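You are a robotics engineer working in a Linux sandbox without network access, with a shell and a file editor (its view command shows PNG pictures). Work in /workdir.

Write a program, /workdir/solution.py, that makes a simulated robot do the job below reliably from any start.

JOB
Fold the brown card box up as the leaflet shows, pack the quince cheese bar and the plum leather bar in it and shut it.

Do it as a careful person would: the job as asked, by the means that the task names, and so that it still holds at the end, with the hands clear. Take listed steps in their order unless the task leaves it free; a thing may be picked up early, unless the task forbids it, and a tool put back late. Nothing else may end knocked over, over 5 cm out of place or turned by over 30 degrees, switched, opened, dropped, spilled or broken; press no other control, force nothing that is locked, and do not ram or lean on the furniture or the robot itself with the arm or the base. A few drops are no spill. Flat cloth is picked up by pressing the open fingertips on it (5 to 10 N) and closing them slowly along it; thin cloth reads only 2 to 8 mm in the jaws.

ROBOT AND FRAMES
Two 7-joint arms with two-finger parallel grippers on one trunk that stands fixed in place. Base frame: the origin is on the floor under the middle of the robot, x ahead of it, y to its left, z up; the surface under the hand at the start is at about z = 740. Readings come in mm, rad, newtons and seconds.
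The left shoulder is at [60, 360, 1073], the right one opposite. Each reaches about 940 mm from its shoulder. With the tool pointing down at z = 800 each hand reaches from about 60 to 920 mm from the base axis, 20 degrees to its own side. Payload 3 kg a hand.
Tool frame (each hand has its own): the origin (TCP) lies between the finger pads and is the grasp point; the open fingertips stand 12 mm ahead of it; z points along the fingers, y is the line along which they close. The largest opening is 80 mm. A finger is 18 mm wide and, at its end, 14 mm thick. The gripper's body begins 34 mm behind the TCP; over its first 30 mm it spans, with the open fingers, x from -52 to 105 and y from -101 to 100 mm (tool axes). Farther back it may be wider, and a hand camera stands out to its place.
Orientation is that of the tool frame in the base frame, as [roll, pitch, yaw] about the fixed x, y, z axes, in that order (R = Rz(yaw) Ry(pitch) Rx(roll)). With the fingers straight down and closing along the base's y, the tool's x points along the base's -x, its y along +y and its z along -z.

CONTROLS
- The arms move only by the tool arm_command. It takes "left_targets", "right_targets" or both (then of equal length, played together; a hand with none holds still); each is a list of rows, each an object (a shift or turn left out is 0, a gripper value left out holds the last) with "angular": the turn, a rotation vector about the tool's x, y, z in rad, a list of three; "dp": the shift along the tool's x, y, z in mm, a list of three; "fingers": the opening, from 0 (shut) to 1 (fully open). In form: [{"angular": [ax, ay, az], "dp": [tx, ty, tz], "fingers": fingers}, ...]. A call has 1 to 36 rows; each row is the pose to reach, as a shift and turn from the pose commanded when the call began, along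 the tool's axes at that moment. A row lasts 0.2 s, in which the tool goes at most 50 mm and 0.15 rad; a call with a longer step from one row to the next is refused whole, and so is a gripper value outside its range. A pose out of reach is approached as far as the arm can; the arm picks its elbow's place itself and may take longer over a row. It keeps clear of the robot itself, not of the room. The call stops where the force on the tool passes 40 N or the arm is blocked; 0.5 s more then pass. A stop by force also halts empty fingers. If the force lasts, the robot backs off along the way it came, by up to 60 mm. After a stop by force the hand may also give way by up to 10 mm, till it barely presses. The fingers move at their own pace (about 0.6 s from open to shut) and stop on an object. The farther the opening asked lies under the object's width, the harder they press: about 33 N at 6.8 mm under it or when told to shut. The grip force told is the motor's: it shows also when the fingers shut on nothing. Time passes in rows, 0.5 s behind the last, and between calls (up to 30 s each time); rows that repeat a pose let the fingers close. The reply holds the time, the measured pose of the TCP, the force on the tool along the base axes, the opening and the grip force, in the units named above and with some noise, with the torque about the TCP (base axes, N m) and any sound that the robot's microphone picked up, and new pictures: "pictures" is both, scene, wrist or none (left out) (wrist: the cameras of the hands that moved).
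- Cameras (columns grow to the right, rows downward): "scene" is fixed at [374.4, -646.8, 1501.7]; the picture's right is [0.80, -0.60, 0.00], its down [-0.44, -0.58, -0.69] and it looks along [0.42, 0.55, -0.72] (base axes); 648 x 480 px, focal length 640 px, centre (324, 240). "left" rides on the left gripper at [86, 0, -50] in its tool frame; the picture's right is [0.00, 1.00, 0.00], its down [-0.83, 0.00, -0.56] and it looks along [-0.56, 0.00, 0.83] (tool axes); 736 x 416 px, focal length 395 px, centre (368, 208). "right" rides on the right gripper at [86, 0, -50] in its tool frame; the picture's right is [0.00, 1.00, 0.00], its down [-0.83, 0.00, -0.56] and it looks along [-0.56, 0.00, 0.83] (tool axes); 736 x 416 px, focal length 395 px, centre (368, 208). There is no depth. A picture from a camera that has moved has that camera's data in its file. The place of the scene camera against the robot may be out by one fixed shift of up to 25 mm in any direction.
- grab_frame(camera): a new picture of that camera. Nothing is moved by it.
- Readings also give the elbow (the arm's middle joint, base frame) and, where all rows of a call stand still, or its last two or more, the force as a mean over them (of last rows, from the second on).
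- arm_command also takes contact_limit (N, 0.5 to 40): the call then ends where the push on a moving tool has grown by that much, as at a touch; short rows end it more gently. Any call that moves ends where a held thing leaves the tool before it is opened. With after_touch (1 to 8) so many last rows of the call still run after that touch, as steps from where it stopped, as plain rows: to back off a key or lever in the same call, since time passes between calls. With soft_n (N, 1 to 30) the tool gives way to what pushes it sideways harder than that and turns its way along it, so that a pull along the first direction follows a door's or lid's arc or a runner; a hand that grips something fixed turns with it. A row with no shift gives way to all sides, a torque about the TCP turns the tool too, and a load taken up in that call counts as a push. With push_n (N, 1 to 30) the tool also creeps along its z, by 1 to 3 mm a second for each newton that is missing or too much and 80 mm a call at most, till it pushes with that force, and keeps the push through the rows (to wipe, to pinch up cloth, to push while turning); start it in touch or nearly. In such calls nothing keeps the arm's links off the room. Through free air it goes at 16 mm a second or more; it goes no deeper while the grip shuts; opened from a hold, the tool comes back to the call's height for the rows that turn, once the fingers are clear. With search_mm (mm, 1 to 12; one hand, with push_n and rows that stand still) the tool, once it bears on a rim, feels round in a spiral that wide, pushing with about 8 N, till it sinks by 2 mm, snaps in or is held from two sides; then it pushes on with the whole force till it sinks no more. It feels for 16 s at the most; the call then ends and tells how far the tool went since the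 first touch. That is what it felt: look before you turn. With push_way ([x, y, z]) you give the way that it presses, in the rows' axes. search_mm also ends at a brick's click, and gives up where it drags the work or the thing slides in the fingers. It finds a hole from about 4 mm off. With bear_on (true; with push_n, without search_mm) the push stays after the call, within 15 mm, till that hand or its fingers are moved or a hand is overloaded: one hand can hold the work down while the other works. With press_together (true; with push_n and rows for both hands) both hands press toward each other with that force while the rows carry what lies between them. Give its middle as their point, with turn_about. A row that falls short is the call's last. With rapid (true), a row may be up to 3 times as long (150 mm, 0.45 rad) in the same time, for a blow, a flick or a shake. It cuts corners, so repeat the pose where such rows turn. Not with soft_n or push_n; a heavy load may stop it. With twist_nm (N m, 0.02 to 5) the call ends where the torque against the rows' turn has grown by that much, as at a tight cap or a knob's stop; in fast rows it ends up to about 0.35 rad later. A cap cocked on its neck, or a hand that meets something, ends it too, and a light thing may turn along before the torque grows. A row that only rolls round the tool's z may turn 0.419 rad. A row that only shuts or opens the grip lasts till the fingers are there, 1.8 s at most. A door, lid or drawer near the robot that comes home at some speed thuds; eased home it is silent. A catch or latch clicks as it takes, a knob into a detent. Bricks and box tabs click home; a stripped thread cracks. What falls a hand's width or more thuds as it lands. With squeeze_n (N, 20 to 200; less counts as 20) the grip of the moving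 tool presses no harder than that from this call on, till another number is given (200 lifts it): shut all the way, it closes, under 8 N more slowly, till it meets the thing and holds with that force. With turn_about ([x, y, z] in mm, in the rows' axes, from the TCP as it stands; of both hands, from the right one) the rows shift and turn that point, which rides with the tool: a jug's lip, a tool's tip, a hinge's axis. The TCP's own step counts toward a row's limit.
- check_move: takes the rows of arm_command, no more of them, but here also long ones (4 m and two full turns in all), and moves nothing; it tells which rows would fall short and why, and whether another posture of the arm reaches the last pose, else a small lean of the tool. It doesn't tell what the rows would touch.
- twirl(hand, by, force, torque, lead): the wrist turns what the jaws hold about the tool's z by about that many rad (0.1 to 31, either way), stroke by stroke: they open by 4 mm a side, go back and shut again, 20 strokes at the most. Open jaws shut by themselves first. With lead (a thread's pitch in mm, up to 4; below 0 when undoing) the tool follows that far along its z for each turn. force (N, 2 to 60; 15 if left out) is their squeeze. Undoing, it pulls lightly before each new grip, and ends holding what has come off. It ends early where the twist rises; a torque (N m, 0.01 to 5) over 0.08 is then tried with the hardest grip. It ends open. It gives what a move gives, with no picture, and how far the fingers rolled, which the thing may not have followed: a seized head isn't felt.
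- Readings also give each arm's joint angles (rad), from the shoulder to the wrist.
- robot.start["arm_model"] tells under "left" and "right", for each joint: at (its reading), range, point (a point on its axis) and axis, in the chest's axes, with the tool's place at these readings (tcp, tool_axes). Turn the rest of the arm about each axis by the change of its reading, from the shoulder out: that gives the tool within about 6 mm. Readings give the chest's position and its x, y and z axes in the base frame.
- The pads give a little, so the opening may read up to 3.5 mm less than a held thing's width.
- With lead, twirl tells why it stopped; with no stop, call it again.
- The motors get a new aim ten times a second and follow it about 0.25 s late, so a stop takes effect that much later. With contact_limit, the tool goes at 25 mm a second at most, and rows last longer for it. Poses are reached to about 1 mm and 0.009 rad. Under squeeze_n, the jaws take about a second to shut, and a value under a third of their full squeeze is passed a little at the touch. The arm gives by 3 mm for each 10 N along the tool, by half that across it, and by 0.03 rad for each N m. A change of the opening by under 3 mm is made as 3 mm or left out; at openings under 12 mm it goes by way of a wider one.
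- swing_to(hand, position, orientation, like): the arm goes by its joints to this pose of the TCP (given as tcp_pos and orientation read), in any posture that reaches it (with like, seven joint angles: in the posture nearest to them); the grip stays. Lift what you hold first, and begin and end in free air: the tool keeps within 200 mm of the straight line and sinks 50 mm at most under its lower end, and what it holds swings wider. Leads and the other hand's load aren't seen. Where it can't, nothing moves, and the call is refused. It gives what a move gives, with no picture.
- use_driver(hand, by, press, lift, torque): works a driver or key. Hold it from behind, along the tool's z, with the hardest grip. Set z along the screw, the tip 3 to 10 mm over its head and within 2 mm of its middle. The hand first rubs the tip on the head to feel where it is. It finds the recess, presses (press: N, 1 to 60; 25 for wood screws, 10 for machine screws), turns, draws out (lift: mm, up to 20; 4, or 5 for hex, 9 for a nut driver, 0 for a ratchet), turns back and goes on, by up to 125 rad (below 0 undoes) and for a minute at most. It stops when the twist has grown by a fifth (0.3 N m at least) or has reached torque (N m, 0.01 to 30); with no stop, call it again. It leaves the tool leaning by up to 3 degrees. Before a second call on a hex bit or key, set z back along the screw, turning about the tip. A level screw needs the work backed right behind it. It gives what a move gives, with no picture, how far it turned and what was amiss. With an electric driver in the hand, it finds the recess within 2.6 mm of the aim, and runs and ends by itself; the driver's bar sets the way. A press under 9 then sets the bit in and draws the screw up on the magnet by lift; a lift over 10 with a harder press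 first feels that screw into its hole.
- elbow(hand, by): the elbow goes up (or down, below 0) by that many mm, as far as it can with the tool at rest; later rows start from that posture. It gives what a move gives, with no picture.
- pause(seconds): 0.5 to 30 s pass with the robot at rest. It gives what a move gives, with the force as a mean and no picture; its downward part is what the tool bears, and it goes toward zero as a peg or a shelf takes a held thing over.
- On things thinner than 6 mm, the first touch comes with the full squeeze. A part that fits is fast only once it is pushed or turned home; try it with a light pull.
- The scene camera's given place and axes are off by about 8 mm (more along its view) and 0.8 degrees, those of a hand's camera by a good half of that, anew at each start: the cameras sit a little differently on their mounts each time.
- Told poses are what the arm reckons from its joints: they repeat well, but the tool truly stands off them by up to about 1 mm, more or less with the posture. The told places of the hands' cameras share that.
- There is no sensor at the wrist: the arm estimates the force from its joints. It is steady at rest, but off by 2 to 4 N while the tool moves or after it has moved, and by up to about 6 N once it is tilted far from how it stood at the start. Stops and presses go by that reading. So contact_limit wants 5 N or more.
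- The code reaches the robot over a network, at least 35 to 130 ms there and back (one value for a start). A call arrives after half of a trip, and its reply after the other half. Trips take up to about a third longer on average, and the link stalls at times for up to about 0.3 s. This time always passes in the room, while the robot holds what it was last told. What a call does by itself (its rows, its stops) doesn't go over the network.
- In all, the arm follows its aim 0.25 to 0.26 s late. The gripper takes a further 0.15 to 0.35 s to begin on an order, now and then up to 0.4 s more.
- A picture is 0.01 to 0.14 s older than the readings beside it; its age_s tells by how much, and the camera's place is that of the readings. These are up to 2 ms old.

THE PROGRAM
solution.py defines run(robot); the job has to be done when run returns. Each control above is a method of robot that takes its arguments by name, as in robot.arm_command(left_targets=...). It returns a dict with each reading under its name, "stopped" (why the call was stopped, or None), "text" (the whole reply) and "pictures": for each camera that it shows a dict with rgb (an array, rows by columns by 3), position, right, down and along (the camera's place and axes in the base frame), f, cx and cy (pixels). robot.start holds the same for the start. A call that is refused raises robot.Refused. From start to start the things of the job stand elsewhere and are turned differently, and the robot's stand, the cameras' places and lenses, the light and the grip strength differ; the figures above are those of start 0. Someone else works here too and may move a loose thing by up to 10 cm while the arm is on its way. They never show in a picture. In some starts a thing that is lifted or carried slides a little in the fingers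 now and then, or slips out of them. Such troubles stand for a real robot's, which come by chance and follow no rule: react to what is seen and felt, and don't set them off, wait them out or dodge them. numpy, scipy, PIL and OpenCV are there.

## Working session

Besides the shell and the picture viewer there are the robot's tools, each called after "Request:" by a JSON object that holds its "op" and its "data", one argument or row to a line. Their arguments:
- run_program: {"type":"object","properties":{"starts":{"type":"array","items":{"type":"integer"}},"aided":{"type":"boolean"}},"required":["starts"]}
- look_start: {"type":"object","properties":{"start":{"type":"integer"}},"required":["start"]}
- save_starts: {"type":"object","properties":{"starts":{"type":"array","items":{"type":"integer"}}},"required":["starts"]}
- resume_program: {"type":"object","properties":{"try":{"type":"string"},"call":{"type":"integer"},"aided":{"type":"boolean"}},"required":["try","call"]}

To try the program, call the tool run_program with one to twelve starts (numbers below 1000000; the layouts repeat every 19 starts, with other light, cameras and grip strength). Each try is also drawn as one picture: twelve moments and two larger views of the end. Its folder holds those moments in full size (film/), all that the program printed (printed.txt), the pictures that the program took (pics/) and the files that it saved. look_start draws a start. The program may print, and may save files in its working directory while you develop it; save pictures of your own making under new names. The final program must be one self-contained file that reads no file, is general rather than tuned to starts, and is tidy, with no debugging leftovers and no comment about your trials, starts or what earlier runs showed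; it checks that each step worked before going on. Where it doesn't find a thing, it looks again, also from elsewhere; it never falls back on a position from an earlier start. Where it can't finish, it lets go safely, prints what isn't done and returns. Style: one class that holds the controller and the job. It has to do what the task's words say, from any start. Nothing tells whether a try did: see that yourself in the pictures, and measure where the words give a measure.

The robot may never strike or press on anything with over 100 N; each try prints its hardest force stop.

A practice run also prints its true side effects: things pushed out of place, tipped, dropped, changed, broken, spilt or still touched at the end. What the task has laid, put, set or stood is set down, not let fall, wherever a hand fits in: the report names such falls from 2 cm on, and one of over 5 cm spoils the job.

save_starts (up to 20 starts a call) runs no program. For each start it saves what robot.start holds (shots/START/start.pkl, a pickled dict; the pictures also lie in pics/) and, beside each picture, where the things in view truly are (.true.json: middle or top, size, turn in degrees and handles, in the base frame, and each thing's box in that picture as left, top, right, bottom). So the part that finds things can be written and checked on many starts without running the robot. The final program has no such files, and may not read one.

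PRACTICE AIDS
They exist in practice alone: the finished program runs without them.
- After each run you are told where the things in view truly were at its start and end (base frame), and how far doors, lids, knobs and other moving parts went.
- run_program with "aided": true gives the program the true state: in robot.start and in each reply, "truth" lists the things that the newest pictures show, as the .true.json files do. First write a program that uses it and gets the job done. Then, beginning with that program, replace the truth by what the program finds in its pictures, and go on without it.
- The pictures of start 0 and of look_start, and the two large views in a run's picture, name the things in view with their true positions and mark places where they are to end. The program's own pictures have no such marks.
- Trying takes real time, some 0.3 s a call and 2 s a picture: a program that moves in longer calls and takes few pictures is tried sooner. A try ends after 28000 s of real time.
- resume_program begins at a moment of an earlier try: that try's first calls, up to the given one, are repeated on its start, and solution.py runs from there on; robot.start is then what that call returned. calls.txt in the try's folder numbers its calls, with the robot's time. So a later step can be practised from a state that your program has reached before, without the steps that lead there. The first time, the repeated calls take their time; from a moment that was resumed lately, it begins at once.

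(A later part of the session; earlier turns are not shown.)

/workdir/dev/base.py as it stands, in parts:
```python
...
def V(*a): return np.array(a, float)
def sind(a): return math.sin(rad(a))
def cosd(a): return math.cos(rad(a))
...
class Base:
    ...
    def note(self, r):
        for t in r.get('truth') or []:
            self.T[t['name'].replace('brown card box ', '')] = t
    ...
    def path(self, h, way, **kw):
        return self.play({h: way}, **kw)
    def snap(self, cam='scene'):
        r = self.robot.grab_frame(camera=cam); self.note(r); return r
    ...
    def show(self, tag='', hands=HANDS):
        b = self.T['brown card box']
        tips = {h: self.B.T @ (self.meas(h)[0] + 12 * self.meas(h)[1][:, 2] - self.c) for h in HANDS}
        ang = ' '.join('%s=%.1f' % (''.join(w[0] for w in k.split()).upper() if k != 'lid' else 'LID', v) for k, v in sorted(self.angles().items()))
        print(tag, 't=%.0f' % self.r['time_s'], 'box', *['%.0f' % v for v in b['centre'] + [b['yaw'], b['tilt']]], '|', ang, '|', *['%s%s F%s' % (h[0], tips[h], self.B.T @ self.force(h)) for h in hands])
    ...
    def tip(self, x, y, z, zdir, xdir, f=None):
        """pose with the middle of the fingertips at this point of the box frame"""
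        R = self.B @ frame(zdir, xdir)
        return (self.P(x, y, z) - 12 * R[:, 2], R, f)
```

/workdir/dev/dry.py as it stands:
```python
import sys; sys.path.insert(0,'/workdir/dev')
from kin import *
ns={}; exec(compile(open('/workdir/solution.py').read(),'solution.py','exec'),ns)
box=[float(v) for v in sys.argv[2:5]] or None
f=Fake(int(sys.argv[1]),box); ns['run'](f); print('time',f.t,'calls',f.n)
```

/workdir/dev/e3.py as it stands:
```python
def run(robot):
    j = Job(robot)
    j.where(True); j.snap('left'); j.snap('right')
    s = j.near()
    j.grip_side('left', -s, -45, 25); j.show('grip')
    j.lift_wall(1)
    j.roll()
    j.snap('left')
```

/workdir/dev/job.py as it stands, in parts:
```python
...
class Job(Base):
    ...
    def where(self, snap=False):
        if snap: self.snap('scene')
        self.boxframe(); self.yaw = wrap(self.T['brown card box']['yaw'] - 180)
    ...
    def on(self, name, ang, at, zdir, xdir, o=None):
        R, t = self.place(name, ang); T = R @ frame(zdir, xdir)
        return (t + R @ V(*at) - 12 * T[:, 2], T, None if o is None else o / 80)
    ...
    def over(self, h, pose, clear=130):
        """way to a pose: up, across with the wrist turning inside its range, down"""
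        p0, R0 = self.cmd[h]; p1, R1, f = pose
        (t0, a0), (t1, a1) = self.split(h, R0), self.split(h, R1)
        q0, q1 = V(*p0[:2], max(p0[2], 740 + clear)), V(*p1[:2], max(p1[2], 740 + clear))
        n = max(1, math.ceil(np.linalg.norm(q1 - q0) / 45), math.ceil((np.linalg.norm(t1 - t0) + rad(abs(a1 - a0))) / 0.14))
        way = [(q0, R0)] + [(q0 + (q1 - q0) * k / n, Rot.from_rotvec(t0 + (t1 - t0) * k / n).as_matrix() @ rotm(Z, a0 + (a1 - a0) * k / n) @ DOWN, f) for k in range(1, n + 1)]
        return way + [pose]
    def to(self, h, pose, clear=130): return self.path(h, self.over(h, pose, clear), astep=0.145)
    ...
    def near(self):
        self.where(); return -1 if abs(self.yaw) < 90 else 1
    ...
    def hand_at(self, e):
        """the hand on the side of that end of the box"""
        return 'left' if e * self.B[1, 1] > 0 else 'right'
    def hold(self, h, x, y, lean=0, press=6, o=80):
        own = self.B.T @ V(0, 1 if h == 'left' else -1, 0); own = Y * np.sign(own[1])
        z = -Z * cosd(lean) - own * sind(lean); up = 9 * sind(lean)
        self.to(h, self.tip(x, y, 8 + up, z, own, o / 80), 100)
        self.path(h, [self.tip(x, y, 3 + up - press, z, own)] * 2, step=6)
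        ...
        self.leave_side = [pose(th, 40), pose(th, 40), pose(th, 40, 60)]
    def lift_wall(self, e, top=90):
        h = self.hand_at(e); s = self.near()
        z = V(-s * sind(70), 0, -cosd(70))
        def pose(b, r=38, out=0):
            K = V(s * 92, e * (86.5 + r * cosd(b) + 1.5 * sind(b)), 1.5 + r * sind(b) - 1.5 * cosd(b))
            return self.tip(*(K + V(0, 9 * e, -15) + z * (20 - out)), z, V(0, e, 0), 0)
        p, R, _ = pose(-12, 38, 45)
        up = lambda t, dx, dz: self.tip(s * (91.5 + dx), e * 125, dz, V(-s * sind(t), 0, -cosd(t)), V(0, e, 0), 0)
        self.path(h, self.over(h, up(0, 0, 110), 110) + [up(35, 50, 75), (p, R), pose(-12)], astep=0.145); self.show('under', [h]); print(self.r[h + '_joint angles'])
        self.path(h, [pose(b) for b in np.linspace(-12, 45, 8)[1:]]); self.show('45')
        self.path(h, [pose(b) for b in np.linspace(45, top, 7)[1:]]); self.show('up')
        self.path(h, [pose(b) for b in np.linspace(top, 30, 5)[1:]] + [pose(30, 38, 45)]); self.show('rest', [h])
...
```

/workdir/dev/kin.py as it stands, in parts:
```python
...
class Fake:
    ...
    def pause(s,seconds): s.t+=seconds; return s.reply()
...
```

View /workdir/pics/a.png

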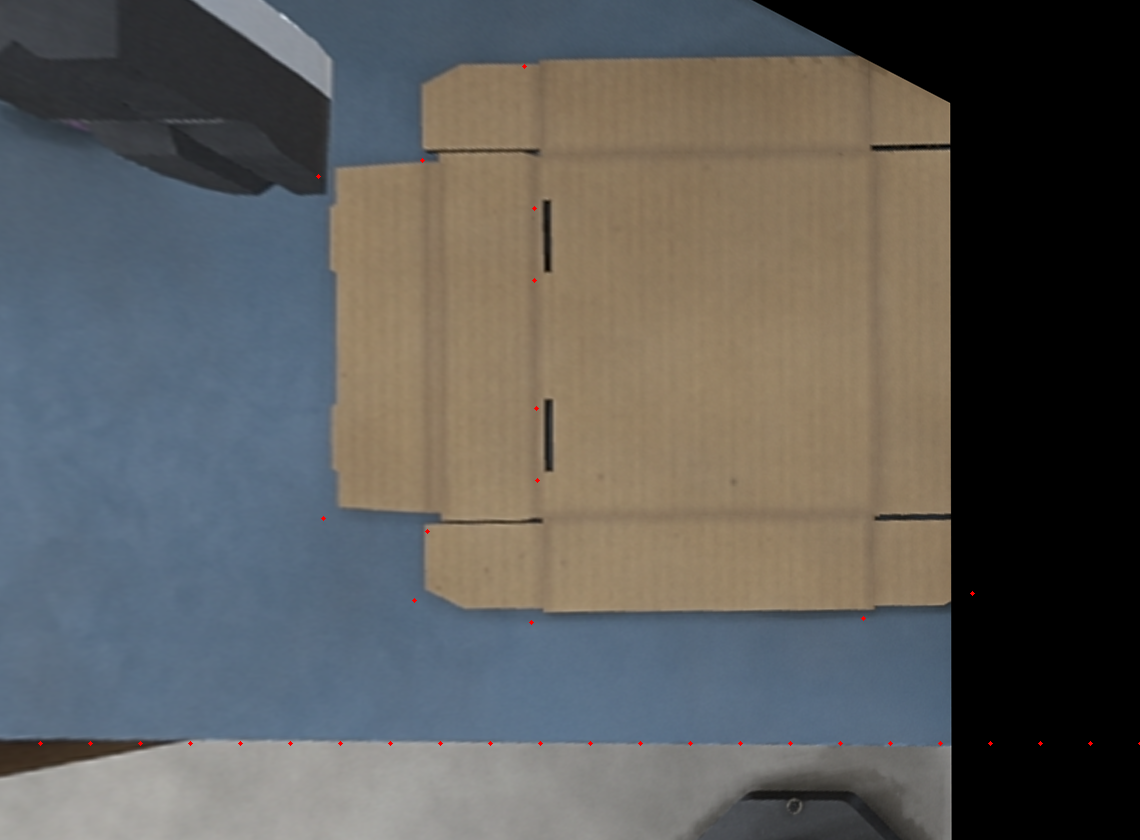

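```bash
cd /workdir && python3 - <<'E'
s=open('dev/job.py').read()
i=s.index('    def lift_wall')
s=s[:i]+'''    def lift_wall(self, e, top=58):
        h = self.hand_at(e); s = self.near(); name = 'front' if e > 0 else 'back'
        def pose(b, o, out=0):
            return self.on(name, {name: b}, (s * (78.5 + out), e * (86.5 + 35), 1.5), V(-s, 0, 0), V(0, e, 0), o)
        up = lambda t, dx, dz: self.tip(s * (91.5 + dx), e * 125, dz, V(-s * sind(t), 0, -cosd(t)), V(0, e, 0), 0.4)
        self.path(h, self.over(h, up(0, 0, 110), 110) + [up(35, 50, 75), up(70, 45, 25), pose(0, 30, 40), pose(0, 30)], astep=0.145); self.show('at', [h]); print(self.r[h + '_joint angles'])
        self.path(h, [pose(0, 0)])
        self.path(h, [pose(b, 0) for b in np.linspace(0, top, 9)[1:]]); self.show('up', [h]); print(self.r[h + '_opening'])
        self.path(h, [pose(b, 0) for b in np.linspace(top, 30, 5)[1:]] + [pose(30, 20)])
        self.path(h, [pose(30, 20, 45), up(70, 50, 45), up(35, 50, 95), up(0, 30, 130)], astep=0.145); self.show('rest', [h])
    def roll(self):
        h = self.hand_at(1)
        def jaws(A, o, lean):
            """A: pad corner of the inner finger"""
            u = V(cosd(lean), -sind(lean)); M = A + u * o / 2
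            return self.tip(0, M[0], M[1], V(0, -sind(lean), -cosd(lean)), self.B.T @ -X, o / 80)
        def touch(g, l):
            c2 = V(86.5, 49.6) + 6.6 * V(-sind(min(g / 2, 90)), cosd(min(g / 2, 90)))
            return c2 + l * V(-sind(g), cosd(g)) + 1.5 * V(cosd(g), sind(g))
        def outer(K, o=50, lean=20): return jaws(K + 14 * V(cosd(lean), -sind(lean)), o, lean)
        def pose(g, l):
            K = touch(g, l)
            if g <= 70: return outer(K)
            lean = np.interp(g, [110, 175], [20, 0])
            return jaws(K, min(50, max(0, 88 - K[0]) / cosd(lean)), lean)
        self.to(h, outer(V(190, 42)), 110)
        self.path(h, [outer(V(86.5 + 1.5 * sind(b) + r * cosd(b), 1.5 + r * sind(b) - 1.5 * cosd(b))) for b, r in zip(np.linspace(27, 90, 8), np.linspace(96, 90, 8))]); self.show('90')
        for gs in ([(10, 36), (20, 36), (30, 36), (45, 36)], [(60, 37), (70, 38), (80, 32), (90, 32)], [(100, 32), (110, 32), (120, 33)], [(130, 34), (140, 35), (150, 36)], [(160, 37), (170, 37)], [(175, 37), (180, 37)]):
            self.path(h, [pose(*a) for a in gs], step=8); self.show('g %d' % gs[-1][0]); print('    open %.1f %.1f' % (self.r[h + '_opening'], self.r[h + '_finger_force']))
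        p, R, _ = pose(180, 37)
        self.path(h, [(p, R, 0)]); self.show('pinch'); print(self.r['text'][-300:])
        self.path(h, [(p, R, 0.5)]); self.path(h, [(p + Z * 120, R)]); self.show('free')
        self.snap(h)
'''
open('dev/job.py','w').write(s)
open('dev/e3.py','w').write('''
def run(robot):
    j = Job(robot)
    j.where(True); j.snap('left'); j.snap('right')
    j.hold('left', 0, -180)
    j.lift_wall(1)
    j.where()
    j.roll()
''')
E
cat dev/base.py dev/job.py dev/e3.py > solution.py; python3 dev/dry.py 14 596 -50 180 | grep -E "fake|Error"
```

```text
(no output)
```

Request:
{"op": "resume_program", "data": {
  "try": "018_start14",
  "call": 62,
  "aided": true
}}

```text
start 14: the program ran to its end; ended at 190 s after 22 calls; force stops 6, the hardest at 52 N; side effects: sk box lid is still touched; picture: runs/021_start14/film.png
truly, at the start (base frame, mm): brown card box middle [729.0, -227.0, 741.0], turned -179.0 degrees; quince cheese bar middle [818.0, 205.0, 750.0], turned -9.0 degrees; brown card box inside top [729.0, -229.0, 743.0], turned -179.0 degrees; plum leather bar middle [890.0, 91.0, 750.0], turned -19.0 degrees; brown card box right side middle [613.0, -229.0, 741.0], turned to 0.0 degrees (shut 90.0, open 0.0); brown card box right back ear middle [615.0, -339.0, 741.0], turned to 0.0 degrees (shut 90.0, open 0.0); brown card box right front ear middle [612.0, -116.0, 741.0], turned to -0.0 degrees (shut 90.0, open 0.0); brown card box back wall middle [730.0, -338.0, 741.0], turned to -0.0 degrees (shut 90.0, open 0.0); brown card box right lid wing middle [626.0, -448.0, 741.0], turned to 0.0 degrees (shut 90.0, open 0.0); brown card box front wall middle [727.0, -116.0, 741.0], turned to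 -0.0 degrees (shut 90.0, open 0.0); brown card box wall top middle [727.0, -89.0, 741.0], turned to -0.0 degrees (shut 90.0, open 0.0); brown card box inner wall middle [726.0, -62.0, 741.0], turned to 0.0 degrees (shut 90.0, open 0.0); brown card box lid middle [732.0, -443.0, 741.0], turned to 0.0 degrees (shut 90.0, open 0.0); brown card box left side middle [844.0, -225.0, 741.0], turned to 0.0 degrees (shut 90.0, open 0.0); brown card box left back ear middle [846.0, -336.0, 741.0], turned to 0.0 degrees (shut 90.0, open 0.0); brown card box left front ear middle [843.0, -113.0, 741.0], turned to -0.0 degrees (shut 90.0, open 0.0)
truly, at the end (base frame, mm): brown card box middle [605.0, -29.0, 742.0], turned 1.0 degrees; quince cheese bar middle [818.0, 205.0, 750.0], turned -9.0 degrees; brown card box inside top [605.0, -28.0, 743.0], turned 1.0 degrees; plum leather bar middle [890.0, 91.0, 750.0], turned -19.0 degrees; brown card box back wall middle [604.0, 82.0, 741.0], turned to -0.0 degrees (shut 90.0, open 0.0); brown card box lid middle [603.0, 187.0, 741.0], turned to 0.0 degrees (shut 90.0, open 0.0); brown card box inner wall middle [606.0, -142.0, 809.0], turned to 1.4 degrees (shut 90.0, open 0.0); brown card box left back ear middle [529.0, 62.0, 773.0], turned to 71.0 degrees (shut 90.0, open 0.0); brown card box wall top middle [606.0, -146.0, 782.0], turned to 46.8 degrees (shut 90.0, open 0.0); brown card box right back ear middle [680.0, 64.0, 773.0], turned to 70.7 degrees (shut 90.0, open 0.0); brown card box left lid wing middle [497.0, 189.0, 742.0], turned to 0.1 degrees (shut 90.0, open 0.0); brown card box front wall middle [606.0, -131.0, 760.0], turned to 50.2 degrees (shut 90.0, open 0.0); brown card box right lid wing middle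 [709.0, 191.0, 742.0], turned to 0.2 degrees (shut 90.0, open 0.0); brown card box left front ear middle [532.0, -122.0, 774.0], turned to 71.6 degrees (shut 90.0, open 0.0); brown card box right front ear middle [680.0, -121.0, 773.0], turned to 71.9 degrees (shut 90.0, open 0.0); brown card box lid flap middle [602.0, 288.0, 742.0], turned to 0.1 degrees (shut 90.0, open 0.0)
truly, parts that move: brown card box right side turns from 90 (shut) to 0 (open) degrees: 0 at the start, 0 to 69 on the way, 69 at the end; brown card box right back ear turns from 90 (shut) to 0 (open) degrees: 0 at the start, 0 to 71 on the way, 70.7 at the end; brown card box right front ear turns from 90 (shut) to 0 (open) degrees: -0 at the start, -0 to 119.4 on the way, 71.9 at the end; brown card box back wall turns from 90 (shut) to 0 (open) degrees: -0 at the start, -0.1 to 0.7 on the way, -0 at the end; brown card box right lid wing turns from 90 (shut) to 0 (open) degrees: 0 at the start, 0 to 0.2 on the way, 0.2 at the end; brown card box front wall turns from 90 (shut) to 0 (open) degrees: -0 at the start, -0 to 93.9 on the way, 50.2 at the end; brown card box wall top turns from 90 (shut) to 0 (open) degrees: -0 at the start, -0.1 to 88.3 on the way, 46.8 at the end; brown card box inner wall turns from 90 (shut) to 0 (open) degrees: 0 at the start, 0 to 14.1 on the way, 1.4 at the end
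e on the tool passed its limit at 49 N (the readings are from after the stop); the commanded pose is now the measured one
g 120 t=183 box 599 -48 741 0 0 | FW=88.9 IW=9.6 LBE=71.3 LFE=117.6 LS=73.2 RBE=70.9 RFE=117.1 RS=69.0 WT=63.8 | l[  -2.1 -179.8    3.1] F[-0.1  1.4  0.2] r[-1.9 67.6 57.5] F[-1.4  0.2  4.6]
    open 39.6 0.6
   stopped: stopped in row 4 (right hand): the force on the tool passed its limit at 52 N (the readings are from after the stop); the commanded pose is now the measured one
g 150 t=185 box 601 -48 741 0 0 | FW=92.8 IW=9.0 LBE=71.2 LFE=120.1 LS=77.1 RBE=70.9 RFE=119.4 RS=69.0 WT=63.5 | l[  -1.7 -179.7    3.1] F[-0.2  1.6  1.4] r[-4.  65.9 55.8] F[-3.   1.   5.7]
    open 36.0 1.2
   stopped: stopped in row 5 (right hand): the force on the tool passed its limit at 49 N (the readings are from after the stop); the commanded pose is now the measured one
g 170 t=186 box 603 -46 741 1 0 | FW=93.9 IW=8.8 LBE=71.2 LFE=119.5 LS=79.2 RBE=70.8 RFE=118.8 RS=69.0 WT=63.9 | l[  -2.1 -179.9    3.1] F[-0.3 -1.6  0.8] r[-6.1 67.1 55.8] F[-2.  -0.5  6.8]
    open 22.2 1.3
   stopped: stopped in row 5 (right hand): the force on the tool passed its limit at 46 N (the readings are from after the stop); the commanded pose is now the measured one
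g 180 t=188 box 603 -46 741 0 0 | FW=83.3 IW=2.6 LBE=71.2 LFE=108.1 LS=86.1 RBE=70.8 RFE=106.8 RS=69.0 WT=88.3 | l[  -1.7 -179.7    3.1] F[3.8 1.3 6.8] r[-5.9 72.9 52.7] F[0.6 3.  3.4]
    open 13.0 0.0
   stopped: stopped in row 1 (right hand): the force on the tool passed its limit at 45 N (the readings are from after the stop); the commanded pose is now the measured one
pinch t=188 box 605 -34 741 1 0 | FW=91.1 IW=6.6 LBE=71.0 LFE=104.9 LS=86.1 RBE=70.7 RFE=105.4 RS=69.0 WT=75.9 | l[  -2.2 -180.6    3.1] F[ 0.5 -0.9 -0.7] r[-8.7 71.5 52.2] F[-1.9  6.5  3.5]
on: [-0.1, -0.1, 1073.0]
chest axes: [[1.0, 0.0, 0.0001], [0.0, 1.0, 0.0001], [-0.0001, -0.0001, 1.0]]
stops so far: 6, the hardest at 52 N
stopped in row 1 (right hand): the force on the tool passed its limit at 45 N (the readings are from after the stop); the commanded pose is now the measured one
   stopped: stopped in row 1 (right hand): the force on the tool passed its limit at 40 N (the readings are from after the stop); the commanded pose is now the measured one
free t=190 box 605 -29 741 1 0 | FW=50.2 IW=1.4 LBE=71.0 LFE=71.7 LS=88.5 RBE=70.7 RFE=71.9 RS=69.0 WT=46.8 | l[  -2.  -179.6    3.1] F[ 1.6 -0.   3.5] r[  0.1  82.8 130.3] F[-0.3  0.7 -0.6]
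```

```bash
cd /workdir && cut -c1-250 runs/021_start14/printed.txt | head -24
```

```text
at t=164 box 597 -50 742 0 0 | LBE=71.3 LFE=71.5 LS=67.9 RBE=71.0 RFE=71.3 RS=69.0 | r[ 78.6 122.1   0.8] F[-3.3  0.7 -0.4]
[0.513, 0.852, 0.126, 2.473, -2.536, 1.772, 1.592]
up t=167 box 597 -50 743 0 1 | BW=0.7 FW=55.1 LBE=71.3 LFE=83.2 LS=67.9 RBE=71.0 RFE=71.3 RS=69.0 | r[ 78.8 106.3  32. ] F[-2.4  7.2  4.5]
2.3
rest t=173 box 597 -50 742 0 0 | FW=23.9 LBE=71.3 LFE=71.6 LS=68.4 RBE=71.0 RFE=71.3 RS=69.0 | r[122.1 125.4 130. ] F[-0.2  2.1  1.1]
90 t=179 box 598 -49 742 0 0 | FW=62.7 IW=14.1 LBE=71.3 LFE=76.4 LS=68.4 RBE=71.0 RFE=76.3 RS=69.0 WT=35.8 | l[  -1.3 -180.5    2.9] F[-0.1 -1.2  7. ] r[ -0.7 125.2  80.2] F[-0.4  3.6  3.6]
g 45 t=180 box 598 -49 742 0 0 | FW=74.2 IW=13.9 LBE=71.3 LFE=88.5 LS=68.4 RBE=71.0 RFE=88.4 RS=69.0 WT=51.2 | l[  -1.3 -180.5    2.9] F[ 0.8 -1.8  8. ] r[-0.7 96.3 70.4] F[-0.6  2.2  4.4]
    open 50.4 0.2
g 90 t=182 box 598 -49 741 0 0 | FW=87.0 IW=10.6 LBE=71.3 LFE=119.7 LS=72.0 RBE=71.0 RFE=119.4 RS=69.0 WT=66.4 | l[  -1.3 -180.5    2.9] F[-0.  -1.4  7.6] r[-0.7 69.3 56. ] F[ 1.4  3.4 17.5]
    open 39.6 0.0
   stopped: stopped in row 3 (right hand): the force on the tool passed its limit at 49 N (the readings are from after the stop); the commanded pose is now the measured one
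g 120 t=183 box 599 -48 741 0 0 | FW=88.9 IW=9.6 LBE=71.3 LFE=117.6 LS=73.2 RBE=70.9 RFE=117.1 RS=69.0 WT=63.8 | l[  -2.1 -179.8    3.1] F[-0.1  1.4  0.2] r[-1.9 67.6 57.5] F[-1.4  0.2  4.6]
    open 39.6 0.6
   stopped: stopped in row 4 (right hand): the force on the tool passed its limit at 52 N (the readings are from after the stop); the commanded pose is now the measured one
g 150 t=185 box 601 -48 741 0 0 | FW=92.8 IW=9.0 LBE=71.2 LFE=120.1 LS=77.1 RBE=70.9 RFE=119.4 RS=69.0 WT=63.5 | l[  -1.7 -179.7    3.1] F[-0.2  1.6  1.4] r[-4.  65.9 55.8] F[-3.   1.   5.7]
    open 36.0 1.2
   stopped: stopped in row 5 (right hand): the force on the tool passed its limit at 49 N (the readings are from after the stop); the commanded pose is now the measured one
g 170 t=186 box 603 -46 741 1 0 | FW=93.9 IW=8.8 LBE=71.2 LFE=119.5 LS=79.2 RBE=70.8 RFE=118.8 RS=69.0 WT=63.9 | l[  -2.1 -179.9    3.1] F[-0.3 -1.6  0.8] r[-6.1 67.1 55.8] F[-2.  -0.5  6.8]
    open 22.2 1.3
   stopped: stopped in row 5 (right hand): the force on the tool passed its limit at 46 N (the readings are from after the stop); the commanded pose is now the measured one
g 180 t=188 box 603 -46 741 0 0 | FW=83.3 IW=2.6 LBE=71.2 LFE=108.1 LS=86.1 RBE=70.8 RFE=106.8 RS=69.0 WT=88.3 | l[  -1.7 -179.7    3.1] F[3.8 1.3 6.8] r[-5.9 72.9 52.7] F[0.6 3.  3.4]
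    open 13.0 0.0
   stopped: stopped in row 1 (right hand): the force on the tool passed its limit at 45 N (the readings are from after the stop); the commanded pose is now the measured one
pinch t=188 box 605 -34 741 1 0 | FW=91.1 IW=6.6 LBE=71.0 LFE=104.9 LS=86.1 RBE=70.7 RFE=105.4 RS=69.0 WT=75.9 | l[  -2.2 -180.6    3.1] F[ 0.5 -0.9 -0.7] r[-8.7 71.5 52.2] F[-1.9  6.5  3.5]
```

View /workdir/runs/021_start14/film.png

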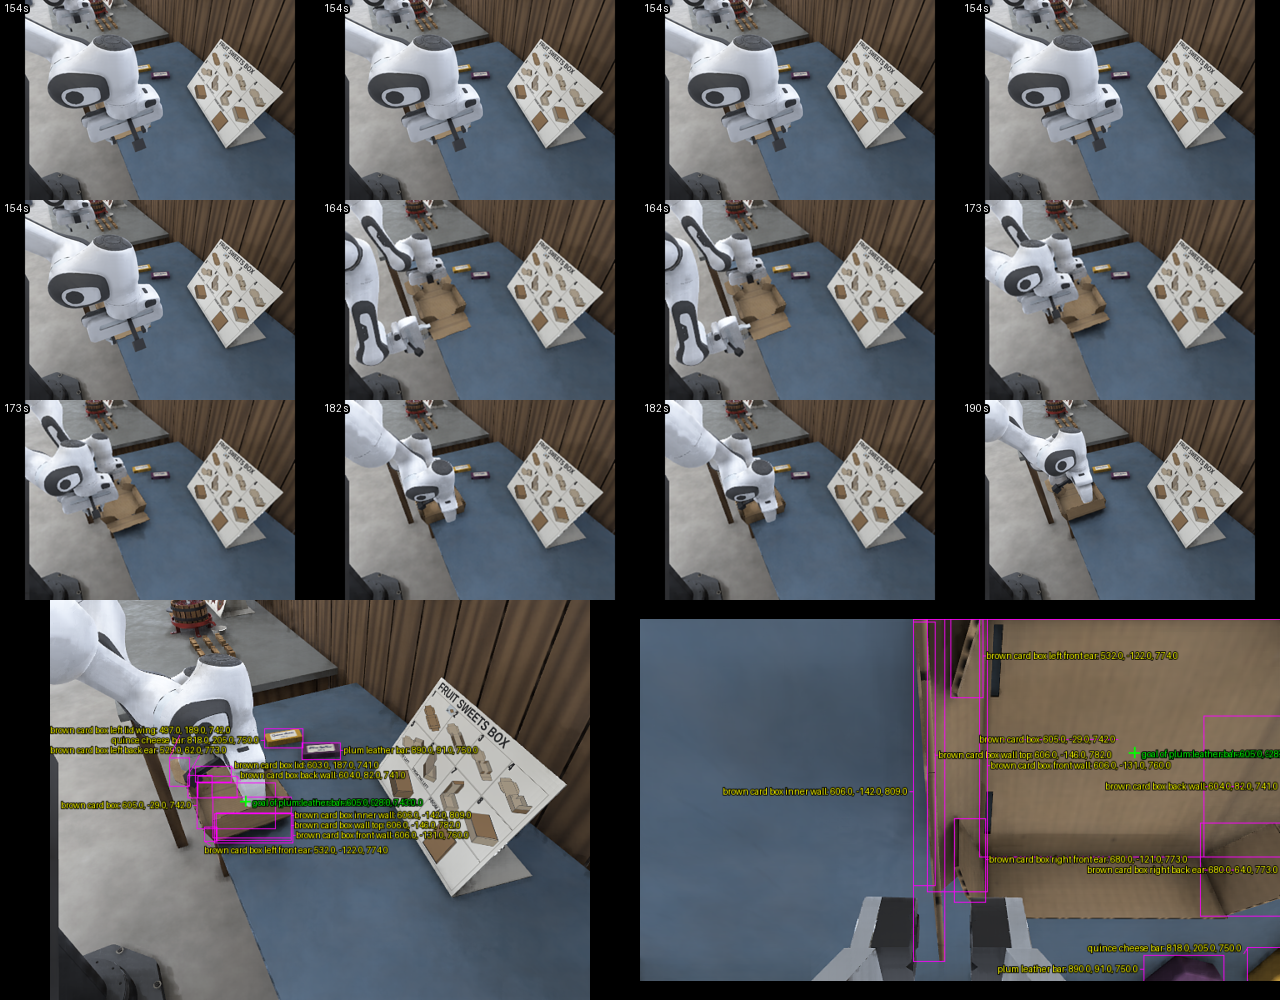

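```bash
cd /workdir && head -30 runs/018_start14/calls.txt | tr '\n' ';'; echo; head -24 runs/018_start14/printed.txt | cut -c1-200; for r in 013 014 015 016; do echo == $r; grep -E "flat|rest|press" runs/${r}_start14/printed.txt | cut -c1-170 | head -14; done
```

```text
1 3.4 s arm_command;2 6.7 s arm_command;3 6.8 s grab_frame;4 10.2 s arm_command;5 11.3 s arm_command;6 13.2 s arm_command;7 14.4 s arm_command;8 15.9 s arm_command;9 17.1 s arm_command;10 19.1 s arm_command;11 19.9 s arm_command;12 26.7 s arm_command;13 28.2 s arm_command;14 31.1 s arm_command;15 34.2 s arm_command;16 36.2 s arm_command;17 40.2 s arm_command;18 42.3 s arm_command;19 43.9 s arm_command;20 45.3 s arm_command;21 51.2 s arm_command;22 52.6 s arm_command;23 53.6 s arm_command;24 61.8 s arm_command;25 63.0 s arm_command;26 64.5 s arm_command;27 68.3 s arm_command;28 70.9 s arm_command;29 72.9 s arm_command;30 76.9 s arm_command;
edge 528.5 0.090344466
drag t=7 box 729 -227 741 -179 0 |  | r[-120.4  -71.4  227.9] F[-1.1 -0.7  0.6]
   stopped: stopped in row 7 (right hand): the force on the tool passed its limit at 40 N (the readings are from after the stop); the commanded pose is now the measured one
drag t=14 box 684 -197 742 -179 0 |  | r[-84.7  33.1  17.3] F[ 0.9 -1.9  0.3]
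drag t=20 box 623 -154 742 -179 0 |  | r[-16.6 -16.7  17.6] F[ 1.6 -1.9  0.1]
bent t=31 box 625 -154 741 -179 0 | LS=0.9 RS=98.8 | r[-86.8   0.2  24.2] F[-0.4  1.   4.6]
rest t=34 box 624 -155 742 -179 0 | LS=0.9 RS=48.2 | r[-115.7    0.3   66.5] F[ 1.3 -1.   0.2]
flat t=40 box 627 -154 741 -179 0 | LS=0.9 RBE=-4.9 RFE=-4.9 RS=137.3 | r[-60.5   0.9  13.5] F[-7.5 -5.  23.8]
rest t=42 box 630 -154 742 -179 0 | LS=0.9 RS=70.0 | r[-84.9  -0.4  69.8] F[ 3.2 -1.5  0.3]
carried t=51 box 620 -170 742 0 0 | LS=0.7 RS=76.0 | r[-96.6 -49.7  21.1] F[0.2 0.7 0.8]
let go t=54 box 620 -170 742 0 0 | LS=0.7 RS=70.0 | r[-109.7  -48.9   74.2] F[-1.4  2.3  2.2]
bent t=68 box 622 -170 741 0 0 | LS=98.8 RS=69.5 | r[86.7  0.1 24.3] F[-0.3  2.3  6.1]
rest t=71 box 622 -171 742 0 0 | LS=48.5 RS=69.5 | r[115.4   0.2  66.9] F[-1.6 -0.2 -0.1]
flat t=77 box 625 -170 741 0 0 | LBE=-4.2 LFE=-4.2 LS=136.9 RS=69.5 | r[60.2 -0.7 13.9] F[ 7.2  4.  20.8]
rest t=79 box 628 -170 742 0 0 | LBE=-0.7 LFE=-0.6 LS=69.6 RS=69.4 | r[84.3  0.3 70.1] F[ 0.1 -0.3  0.4]
carried t=84 box 596 -49 742 0 0 | LBE=-0.7 LFE=-0.6 LS=75.6 RS=69.2 | r[ 96.  -50.5  21.1] F[-1.   0.9  4.3]
let go t=87 box 596 -49 742 0 0 | LBE=-0.7 LFE=-0.6 LS=69.6 RS=69.2 | r[109.4 -49.9  73.7] F[-2.2  2.8 -0.1]
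hold t=91 box 596 -50 742 0 0 | LBE=-0.7 LFE=-0.6 LS=69.5 RS=69.2 | l[   0.1 -178.7    3.1] F[ 3.3  0.4 11.7]
ear t=98 box 596 -51 742 0 0 | BW=-0.7 LBE=-0.6 LFE=140.2 LS=79.4 LID=0.7 RS=69.2 | r[70.3 52.6 29. ] F[-3.2 -1.6 -1.2]
rest t=102 box 596 -51 742 0 0 | LBE=-0.6 LFE=71.7 LS=67.7 RS=69.2 | r[68.1 83.  76.3] F[-2.2  1.1 -2.6]
ear t=112 box 597 -51 742 0 0 | LBE=-0.6 LFE=71.7 LS=67.7 RFE=139.7 RS=79.8 | r[-71.   53.4  29.8] F[2.6 1.5 0. ]
rest t=116 box 597 -51 742 0 0 | LBE=-0.6 LFE=71.7 LS=67.7 RFE=71.4 RS=68.8 | r[-67.4  83.1  77. ] F[-0.8  0.8 -0.8]
hold t=122 box 597 -51 742 0 0 | LBE=-0.6 LFE=71.6 LS=67.7 RFE=71.4 RS=68.8 | r[ -0.6 170.3   2.9] F[ 2.9  5.3 15.7]
ear t=129 box 597 -50 742 0 0 | LBE=140.3 LFE=71.5 LS=80.1 RFE=71.3 RS=68.8 | l[ 72.1 -54.   29.8] F[ 3.2 -2.3 -0.9]
== 013
== 014
   rest t=52 box 622 -111 741 -179 0 | LS=1.0 RS=50.8 | r[-129.4   -9.7   17.8] F[ 0.6 -2.5  0.8]
   rest t=55 box 622 -111 741 -179 0 | LS=1.0 RS=85.1 | r[-105.1   -9.9   30.7] F[-0.1  2.9  2.7]
   rest t=58 box 622 -111 741 -179 0 | LS=1.0 RS=88.7 | r[-102.6  -10.2   28.8] F[-2.1  0.   2.5]
   rest t=60 box 622 -111 741 -179 0 | LS=1.0 RS=86.6 | r[-103.7   -9.6   29.4] F[0.6 0.5 1.9]
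   rest t=63 box 622 -111 741 -179 0 | LS=1.0 RS=85.6 | r[-104.3  -10.    29.6] F[-2.4 -3.1  3.2]
   rest t=65 box 622 -111 741 -179 0 | LS=1.0 RS=84.8 | r[-104.7  -10.1   29.4] F[-1.6 -1.   2.4]
== 015
   rest t=50 box 662 -106 742 -177 0 | LS=0.9 RS=50.8 | r[-141.3  -50.3   31. ] F[ 1.1 -1.7 -1.6]
   rest t=54 box 673 -106 742 -176 0 | LS=0.9 RS=50.7 | r[-141.1  -50.1   30.6] F[ 1.6 -1.6  0.1]
   rest t=59 box 683 -105 742 -175 0 | LS=0.9 RS=45.9 | r[-142.   -49.7   30.5] F[ 1.8 -1.4  1.4]
   rest t=64 box 691 -103 742 -174 0 | LS=0.9 RS=40.8 | r[-141.3  -50.2   30.5] F[ 2.4 -2.4  0.5]
   rest t=70 box 696 -102 742 -174 0 | LS=0.9 RS=38.6 | r[-141.4  -49.6   31. ] F[ 3.5 -1.5 -0.1]
== 016
   rest t=50 box 627 -114 741 -177 0 | FW=0.6 LS=1.0 RS=53.7 | r[-142.4  -64.9   30.2] F[ 1.5 -1.3 -0.3]
   rest t=55 box 627 -114 741 -176 0 | FW=0.6 LS=1.0 RS=63.5 | r[-141.7  -64.9   30.5] F[ 0.6 -2.6  1.4]
   rest t=60 box 627 -114 741 -176 0 | LS=1.0 RFE=-0.6 RS=71.6 | r[-142.   -65.3   30.5] F[ 5.  -0.9 -0.4]
   rest t=65 box 627 -114 741 -176 0 | LS=1.0 RBE=-10.8 RFE=-10.8 RS=78.1 | r[-142.1  -64.9   30.8] F[ 3.2 -1.4 -0.3]
   rest t=71 box 627 -114 741 -176 0 | LS=1.0 RBE=-30.1 RFE=-27.9 RS=84.2 | r[-142.2  -65.    30.6] F[ 3.7 -0.6  1. ]
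```

```bash
cd /workdir && cat > dev/e3.py <<'E'

def run(robot):
    j = Job(robot)
    j.where(True); j.snap('right')
    h = 'right'; s = j.near(); out = V(s, 0, 0); xdir = V(0, s, 0)
    def fork(phi, o, press):
        M = V(-54, 3 - press) + V(cosd(phi), sind(phi)) * (14 + o / 2)
        return j.tip(*(out * (91.5 + M[0]) + Z * M[1]), out * sind(phi) - Z * cosd(phi), xdir, o / 80)
    def push(th, r, phi, o, sink=0):
        K = V(r * cosd(th) + 1.5 * sind(th), 1.5 + r * sind(th) - 1.5 * cosd(th) - sink)
        M = K - V(cosd(phi), sind(phi)) * o / 2
        return j.tip(*(out * (91.5 + M[0]) + Z * M[1]), out * sind(phi) - Z * cosd(phi), xdir, o / 80)
    steps = list(zip(np.r_[np.linspace(12, 27, 7), [27] * 7], np.linspace(76, 24, 14), [8] * 14))
    j.path(h, [fork(10, 80, -55), fork(10, 80, -3)])
    j.path(h, [fork(10, 80, 2), fork(10, 80, 8), fork(10, 80, 8)] + [fork(*a) for a in steps]); j.show('flat', [h])
    for k in range(3):
        j.r = robot.pause(seconds=4); j.note(j.r); j.show('wait', [h])
    j.path(h, [fork(*a) for a in steps[-3:2:-2]] + [fork(17, 68, -5), fork(10, 68, -60)]); j.show('rest', [h])
    j.where()
    steps = list(zip(np.r_[np.linspace(12, 27, 5), [27] * 3], np.linspace(76, 40, 8), [6] * 8))
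    j.path(h, [fork(10, 80, -3), fork(10, 80, 6)] + [fork(*a) for a in steps]); j.show('fork', [h])
    j.path(h, [push(125, 42, 27, 40, 3), push(135, 42, 20, 40, 3), push(140, 42, 12, 40, 3)], step=5); j.show('140', [h])
    for th, sink in ((148, 5), (153, 7), (157, 9), (160, 11)):
        j.path(h, [push(th, 42, 8, 40, sink)] * 2, step=3); j.show('%d' % th, [h])
    j.path(h, [push(140, 42, 8, 40), push(120, 42, 8, 40), push(100, 44, 8, 40), push(90, 60, 8, 40), push(90, 90, 8, 40)]); j.show('rest', [h])
    j.snap('right')
E
cat dev/base.py dev/job.py dev/e3.py > solution.py; python3 dev/dry.py 14 624 -155 1 | grep -E "fake|Error"
```

```text
(no output)
```

Request:
{"op": "resume_program", "data": {
  "try": "018_start14",
  "call": 15,
  "aided": true
}}

```text
start 14: the program ran to its end; ended at 68 s after 16 calls; force stops 1, the hardest at 40 N; side effects: none; picture: runs/022_start14/film.png
truly, at the start (base frame, mm): brown card box middle [729.0, -227.0, 741.0], turned -179.0 degrees; quince cheese bar middle [818.0, 205.0, 750.0], turned -9.0 degrees; brown card box inside top [729.0, -229.0, 743.0], turned -179.0 degrees; plum leather bar middle [890.0, 91.0, 750.0], turned -19.0 degrees; brown card box right side middle [613.0, -229.0, 741.0], turned to 0.0 degrees (shut 90.0, open 0.0); brown card box right back ear middle [615.0, -339.0, 741.0], turned to 0.0 degrees (shut 90.0, open 0.0); brown card box right front ear middle [612.0, -116.0, 741.0], turned to -0.0 degrees (shut 90.0, open 0.0); brown card box back wall middle [730.0, -338.0, 741.0], turned to -0.0 degrees (shut 90.0, open 0.0); brown card box right lid wing middle [626.0, -448.0, 741.0], turned to 0.0 degrees (shut 90.0, open 0.0); brown card box front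 wall middle [727.0, -116.0, 741.0], turned to -0.0 degrees (shut 90.0, open 0.0); brown card box wall top middle [727.0, -89.0, 741.0], turned to -0.0 degrees (shut 90.0, open 0.0); brown card box inner wall middle [726.0, -62.0, 741.0], turned to 0.0 degrees (shut 90.0, open 0.0); brown card box lid middle [732.0, -443.0, 741.0], turned to 0.0 degrees (shut 90.0, open 0.0); brown card box left side middle [844.0, -225.0, 741.0], turned to 0.0 degrees (shut 90.0, open 0.0); brown card box left back ear middle [846.0, -336.0, 741.0], turned to 0.0 degrees (shut 90.0, open 0.0); brown card box left front ear middle [843.0, -113.0, 741.0], turned to -0.0 degrees (shut 90.0, open 0.0)
truly, at the end (base frame, mm): brown card box middle [678.0, -159.0, 742.0], turned 176.0 degrees; quince cheese bar middle [818.0, 205.0, 750.0], turned -9.0 degrees; brown card box inside top [678.0, -161.0, 743.0], turned 176.0 degrees; plum leather bar middle [890.0, 91.0, 750.0], turned -19.0 degrees; brown card box right side middle [583.0, -153.0, 765.0], turned to 80.8 degrees (shut 90.0, open 0.0); brown card box right back ear middle [576.0, -263.0, 765.0], turned to -0.4 degrees (shut 90.0, open 0.0); brown card box right front ear middle [590.0, -41.0, 765.0], turned to -0.4 degrees (shut 90.0, open 0.0); brown card box back wall middle [671.0, -270.0, 742.0], turned to -0.0 degrees (shut 90.0, open 0.0); brown card box front wall middle [686.0, -49.0, 742.0], turned to 0.0 degrees (shut 90.0, open 0.0); brown card box wall top middle [687.0, -22.0, 742.0], turned to -0.0 degrees (shut 90.0, open 0.0); brown card box inner wall middle [689.0, 5.0, 742.0], turned to 0.0 degrees (shut 90.0, open 0.0); brown card box right lid wing middle [558.0, -371.0, 742.0], turned to 0.0 degrees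 (shut 90.0, open 0.0); brown card box left side middle [794.0, -167.0, 742.0], turned to 0.9 degrees (shut 90.0, open 0.0); brown card box lid middle [664.0, -375.0, 741.0], turned to 0.0 degrees (shut 90.0, open 0.0); brown card box left back ear middle [786.0, -277.0, 742.0], turned to 0.1 degrees (shut 90.0, open 0.0); brown card box left front ear middle [801.0, -55.0, 742.0], turned to 0.1 degrees (shut 90.0, open 0.0)
truly, parts that move: brown card box right side turns from 90 (shut) to 0 (open) degrees: 0 at the start, 0 to 137.7 on the way, 80.8 at the end; brown card box right back ear turns from 90 (shut) to 0 (open) degrees: 0 at the start, -6.6 to 0 on the way, -0.4 at the end; brown card box right front ear turns from 90 (shut) to 0 (open) degrees: -0 at the start, -6.7 to 0.1 on the way, -0.4 at the end; brown card box back wall turns from 90 (shut) to 0 (open) degrees: -0 at the start, -0 to -0 on the way, -0 at the end; brown card box right lid wing turns from 90 (shut) to 0 (open) degrees: 0 at the start, 0 to 0 on the way, 0 at the end; brown card box front wall turns from 90 (shut) to 0 (open) degrees: -0 at the start, -0 to 0.1 on the way, 0 at the end; brown card box wall top turns from 90 (shut) to 0 (open) degrees: -0 at the start, -0 to -0 on the way, -0 at the end; brown card box inner wall turns from 90 (shut) to 0 (open) degrees: 0 at the start, 0 to 0 on the way, 0 at the end
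flat t=40 box 627 -154 741 -179 0 | LS=0.9 RBE=-4.2 RFE=-4.2 RS=136.9 | r[-59.8   0.5  13.9] F[-7.  -4.  20.4]
wait t=45 box 627 -154 741 -179 0 | LS=0.9 RBE=-6.6 RFE=-6.6 RS=137.7 | r[-59.6   0.5  13.7] F[-6.3 -4.  20. ]
wait t=50 box 627 -154 741 -179 0 | LS=0.9 RBE=-6.6 RFE=-6.7 RS=137.7 | r[-59.5   0.6  13.7] F[-6.  -3.9 19.9]
wait t=54 box 627 -154 741 -179 0 | LS=0.9 RBE=-6.6 RFE=-6.7 RS=137.7 | r[-59.4   0.6  13.7] F[-5.8 -3.7 19.8]
rest t=56 box 631 -155 741 -179 0 | LS=0.9 RS=81.9 | r[-84.2  -0.4  70.8] F[ 1.  -2.1  0. ]
fork t=59 box 633 -155 741 -179 0 | LS=0.9 RS=110.6 | r[-66.5  -0.   16.9] F[-4.7 -2.  16.2]
140 t=61 box 673 -159 741 177 0 | LS=0.9 RS=84.7 | r[-39.9  -0.5  23.1] F[ 0.7 -1.8  0.3]
148 t=62 box 675 -159 742 177 0 | LS=0.9 RS=83.2 | r[-36.1  -0.4  17.5] F[-0.4 -1.5  1.7]
153 t=64 box 677 -159 742 176 0 | LS=0.9 RS=82.4 | r[-34.5  -0.4  12.4] F[ 0.9 -2.5  0.8]
157 t=65 box 678 -160 742 176 0 | LS=0.9 RS=81.9 | r[-32.8   0.2   7.9] F[ 0.8 -2.1  3.6]
160 t=66 box 679 -159 741 176 0 | LS=0.9 RS=82.0 | r[-31.6   0.2   7. ] F[-0.7 -1.6  8.3]
rest t=68 box 678 -159 742 176 0 | LS=0.9 RS=80.8 | r[-73.3  -0.8  88.6] F[ 2.3 -1.2 -0.2]
```

```bash
cd /workdir && cat > dev/e3.py <<'E'

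def run(robot):
    j = Job(robot)
    j.where(True); j.snap('left'); j.snap('right')
    e = 1; h = j.hand_at(e); g = j.hand_at(-e); near = j.near()
    def wait(t):
        j.r = robot.pause(seconds=t); j.note(j.r)
    j.hold(g, 0, -180)
    for s, tests in ((near, ((140, 2), (140, 4), (140, 8), (140, 16))), (-near, ((155, 0), (155, 6)))):
        def pose(th, o, side=80, up=0):
            return j.on(('ear', s, e), {('side', s): side, ('ear', s, e): th}, (s * (91.5 + 24 + up), e * (83.2 + 39), 1.5), V(-s, 0, 0), V(0, e, 0), o)
        j.path(h, j.over(h, pose(75, 30, 72, 40), 90) + [pose(75, 30, 72)], astep=0.145)
        j.snap(h)
        for top, t in tests:
            j.path(h, [pose(80, 0, 76)])
            j.path(h, [pose(a, 0) for a in np.linspace(80, top, 9)[1:]], astep=0.145)
            if t: wait(t)
            j.show('held %d %d' % (top, t), [])
            j.path(h, [pose(a, 0) for a in np.linspace(top, 85, 8)[1:]] + [pose(85, 40, 74)] * 3, astep=0.145); j.show('rest', [])
        for t in (2, 6):
            wait(t); j.show('later', [])
        j.path(h, [pose(85, 40, 74, 50)])
E
cat dev/base.py dev/job.py dev/e3.py > solution.py; python3 dev/dry.py 14 596 -50 180 | grep -E "fake|Error"
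```

```text
(no output)
```

Request:
{"op": "resume_program", "data": {
  "try": "018_start14",
  "call": 62,
  "aided": true
}}

```text
start 14: the program ran to its end; ended at 272 s after 38 calls; force stops 0; side effects: sk box lid is still touched; picture: runs/023_start14/film.png
truly, at the start (base frame, mm): brown card box middle [729.0, -227.0, 741.0], turned -179.0 degrees; quince cheese bar middle [818.0, 205.0, 750.0], turned -9.0 degrees; brown card box inside top [729.0, -229.0, 743.0], turned -179.0 degrees; plum leather bar middle [890.0, 91.0, 750.0], turned -19.0 degrees; brown card box right side middle [613.0, -229.0, 741.0], turned to 0.0 degrees (shut 90.0, open 0.0); brown card box right back ear middle [615.0, -339.0, 741.0], turned to 0.0 degrees (shut 90.0, open 0.0); brown card box right front ear middle [612.0, -116.0, 741.0], turned to -0.0 degrees (shut 90.0, open 0.0); brown card box back wall middle [730.0, -338.0, 741.0], turned to -0.0 degrees (shut 90.0, open 0.0); brown card box right lid wing middle [626.0, -448.0, 741.0], turned to 0.0 degrees (shut 90.0, open 0.0); brown card box front wall middle [727.0, -116.0, 741.0], turned to -0.0 degrees (shut 90.0, open 0.0); brown card box wall top middle [727.0, -89.0, 741.0], turned to -0.0 degrees (shut 90.0, open 0.0); brown card box inner wall middle [726.0, -62.0, 741.0], turned to 0.0 degrees (shut 90.0, open 0.0); brown card box lid middle [732.0, -443.0, 741.0], turned to 0.0 degrees (shut 90.0, open 0.0); brown card box left side middle [844.0, -225.0, 741.0], turned to 0.0 degrees (shut 90.0, open 0.0); brown card box left back ear middle [846.0, -336.0, 741.0], turned to 0.0 degrees (shut 90.0, open 0.0); brown card box left front ear middle [843.0, -113.0,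 741.0], turned to -0.0 degrees (shut 90.0, open 0.0)
truly, at the end (base frame, mm): brown card box middle [600.0, -50.0, 742.0], turned 0.0 degrees; quince cheese bar middle [818.0, 205.0, 750.0], turned -9.0 degrees; brown card box inside top [600.0, -48.0, 743.0], turned 0.0 degrees; plum leather bar middle [890.0, 91.0, 750.0], turned -19.0 degrees; brown card box lid middle [602.0, 166.0, 741.0], turned to 0.0 degrees (shut 90.0, open 0.0); brown card box right front ear middle [671.0, -137.0, 774.0], turned to 84.9 degrees (shut 90.0, open 0.0); brown card box back wall middle [601.0, 61.0, 741.0], turned to -0.0 degrees (shut 90.0, open 0.0); brown card box left lid wing middle [496.0, 170.0, 742.0], turned to 0.1 degrees (shut 90.0, open 0.0); brown card box right side middle [699.0, -51.0, 764.0], turned to 70.3 degrees (shut 90.0, open 0.0); brown card box left back ear middle [525.0, 42.0, 773.0], turned to 71.2 degrees (shut 90.0, open 0.0); brown card box right lid wing middle [707.0, 168.0, 742.0], turned to 0.2 degrees (shut 90.0, open 0.0); brown card box right back ear middle [676.0, 41.0, 773.0], turned to 70.9 degrees (shut 90.0, open 0.0); brown card box front wall middle [599.0, -161.0, 742.0], turned to 1.0 degrees (shut 90.0, open 0.0); brown card box wall top middle [599.0, -188.0, 742.0], turned to 0.2 degrees (shut 90.0, open 0.0); brown card box lid flap middle [602.0, 267.0, 742.0], turned to 0.1 degrees (shut 90.0, open 0.0); brown card box inner wall middle [598.0, -215.0, 743.0], turned to 0.1 degrees (shut 90.0, open 0.0)
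truly, parts that move: brown card box right side turns from 90 (shut) to 0 (open) degrees: 0 at the start, 0 to 72.4 on the way, 70.3 at the end; brown card box right back ear turns from 90 (shut) to 0 (open) degrees: 0 at the start, 0 to 71 on the way, 70.9 at the end; brown card box right front ear turns from 90 (shut) to 0 (open) degrees: -0 at the start, -0 to 147.2 on the way, 84.9 at the end; brown card box back wall turns from 90 (shut) to 0 (open) degrees: -0 at the start, -9 to 0.2 on the way, -0 at the end; brown card box right lid wing turns from 90 (shut) to 0 (open) degrees: 0 at the start, 0 to 0.2 on the way, 0.2 at the end; brown card box front wall turns from 90 (shut) to 0 (open) degrees: -0 at the start, -0 to 1.7 on the way, 1 at the end; brown card box wall top turns from 90 (shut) to 0 (open) degrees: -0 at the start, -0.1 to 0.2 on the way, 0.2 at the end; brown card box inner wall turns from 90 (shut) to 0 (open) degrees: 0 at the start, 0 to 0.1 on the way, 0.1 at the end
held 140 2 t=168 box 598 -51 745 0 2 | BW=-9.0 FW=1.7 LBE=71.3 LFE=140.5 LS=73.1 LID=7.1 RBE=71.0 RFE=71.3 RS=69.0 |
rest t=171 box 597 -50 742 0 0 | FW=1.0 LBE=71.3 LFE=79.7 LS=69.6 RBE=71.0 RFE=71.3 RS=69.0 |
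held 140 4 t=179 box 597 -51 744 0 2 | BW=-7.8 FW=1.7 LBE=71.3 LFE=140.4 LS=74.4 LID=6.1 RBE=71.0 RFE=71.3 RS=69.0 |
rest t=181 box 597 -51 742 0 0 | FW=1.0 LBE=71.3 LFE=83.0 LS=69.9 RBE=71.0 RFE=71.3 RS=69.0 |
held 140 8 t=194 box 597 -51 744 0 1 | BW=-6.9 FW=1.1 LBE=71.3 LFE=140.2 LS=75.8 LID=5.5 RBE=71.0 RFE=71.3 RS=69.0 |
rest t=196 box 596 -51 742 0 0 | FW=0.9 LBE=71.3 LFE=83.5 LS=69.9 RBE=71.0 RFE=71.3 RS=69.0 |
held 140 16 t=216 box 597 -51 744 0 1 | BW=-7.3 FW=1.1 LBE=71.3 LFE=140.5 LS=75.7 LID=6.0 RBE=71.0 RFE=71.3 RS=69.0 |
rest t=219 box 596 -51 742 0 0 | FW=0.9 LBE=71.3 LFE=83.8 LS=69.9 RBE=71.0 RFE=71.3 RS=69.0 |
later t=222 box 596 -51 742 0 0 | FW=0.9 LBE=71.3 LFE=83.8 LS=69.9 RBE=71.0 RFE=71.3 RS=69.0 |
later t=228 box 596 -51 742 0 0 | FW=0.9 LBE=71.3 LFE=83.8 LS=69.9 RBE=71.0 RFE=71.3 RS=69.0 |
held 155 0 t=241 box 598 -50 742 -1 1 | BW=-2.9 FW=1.0 LBE=71.3 LFE=83.8 LS=69.9 LID=2.3 RBE=71.0 RFE=146.7 RS=71.0 |
rest t=245 box 599 -50 742 0 0 | FW=0.9 LBE=71.3 LFE=83.8 LS=69.9 RBE=71.0 RFE=79.0 RS=70.3 |
held 155 6 t=257 box 598 -50 742 -1 1 | BW=-2.4 FW=1.0 LBE=71.2 LFE=83.8 LS=69.9 LID=1.9 RBE=70.9 RFE=147.2 RS=72.2 |
rest t=262 box 600 -50 742 0 0 | FW=1.0 LBE=71.2 LFE=83.8 LS=69.9 RBE=70.9 RFE=84.9 RS=70.3 |
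later t=264 box 600 -50 742 0 0 | FW=1.0 LBE=71.2 LFE=83.8 LS=69.9 RBE=70.9 RFE=84.9 RS=70.3 |
later t=271 box 600 -50 742 0 0 | FW=1.0 LBE=71.2 LFE=83.8 LS=69.9 RBE=70.9 RFE=84.9 RS=70.3 |
```

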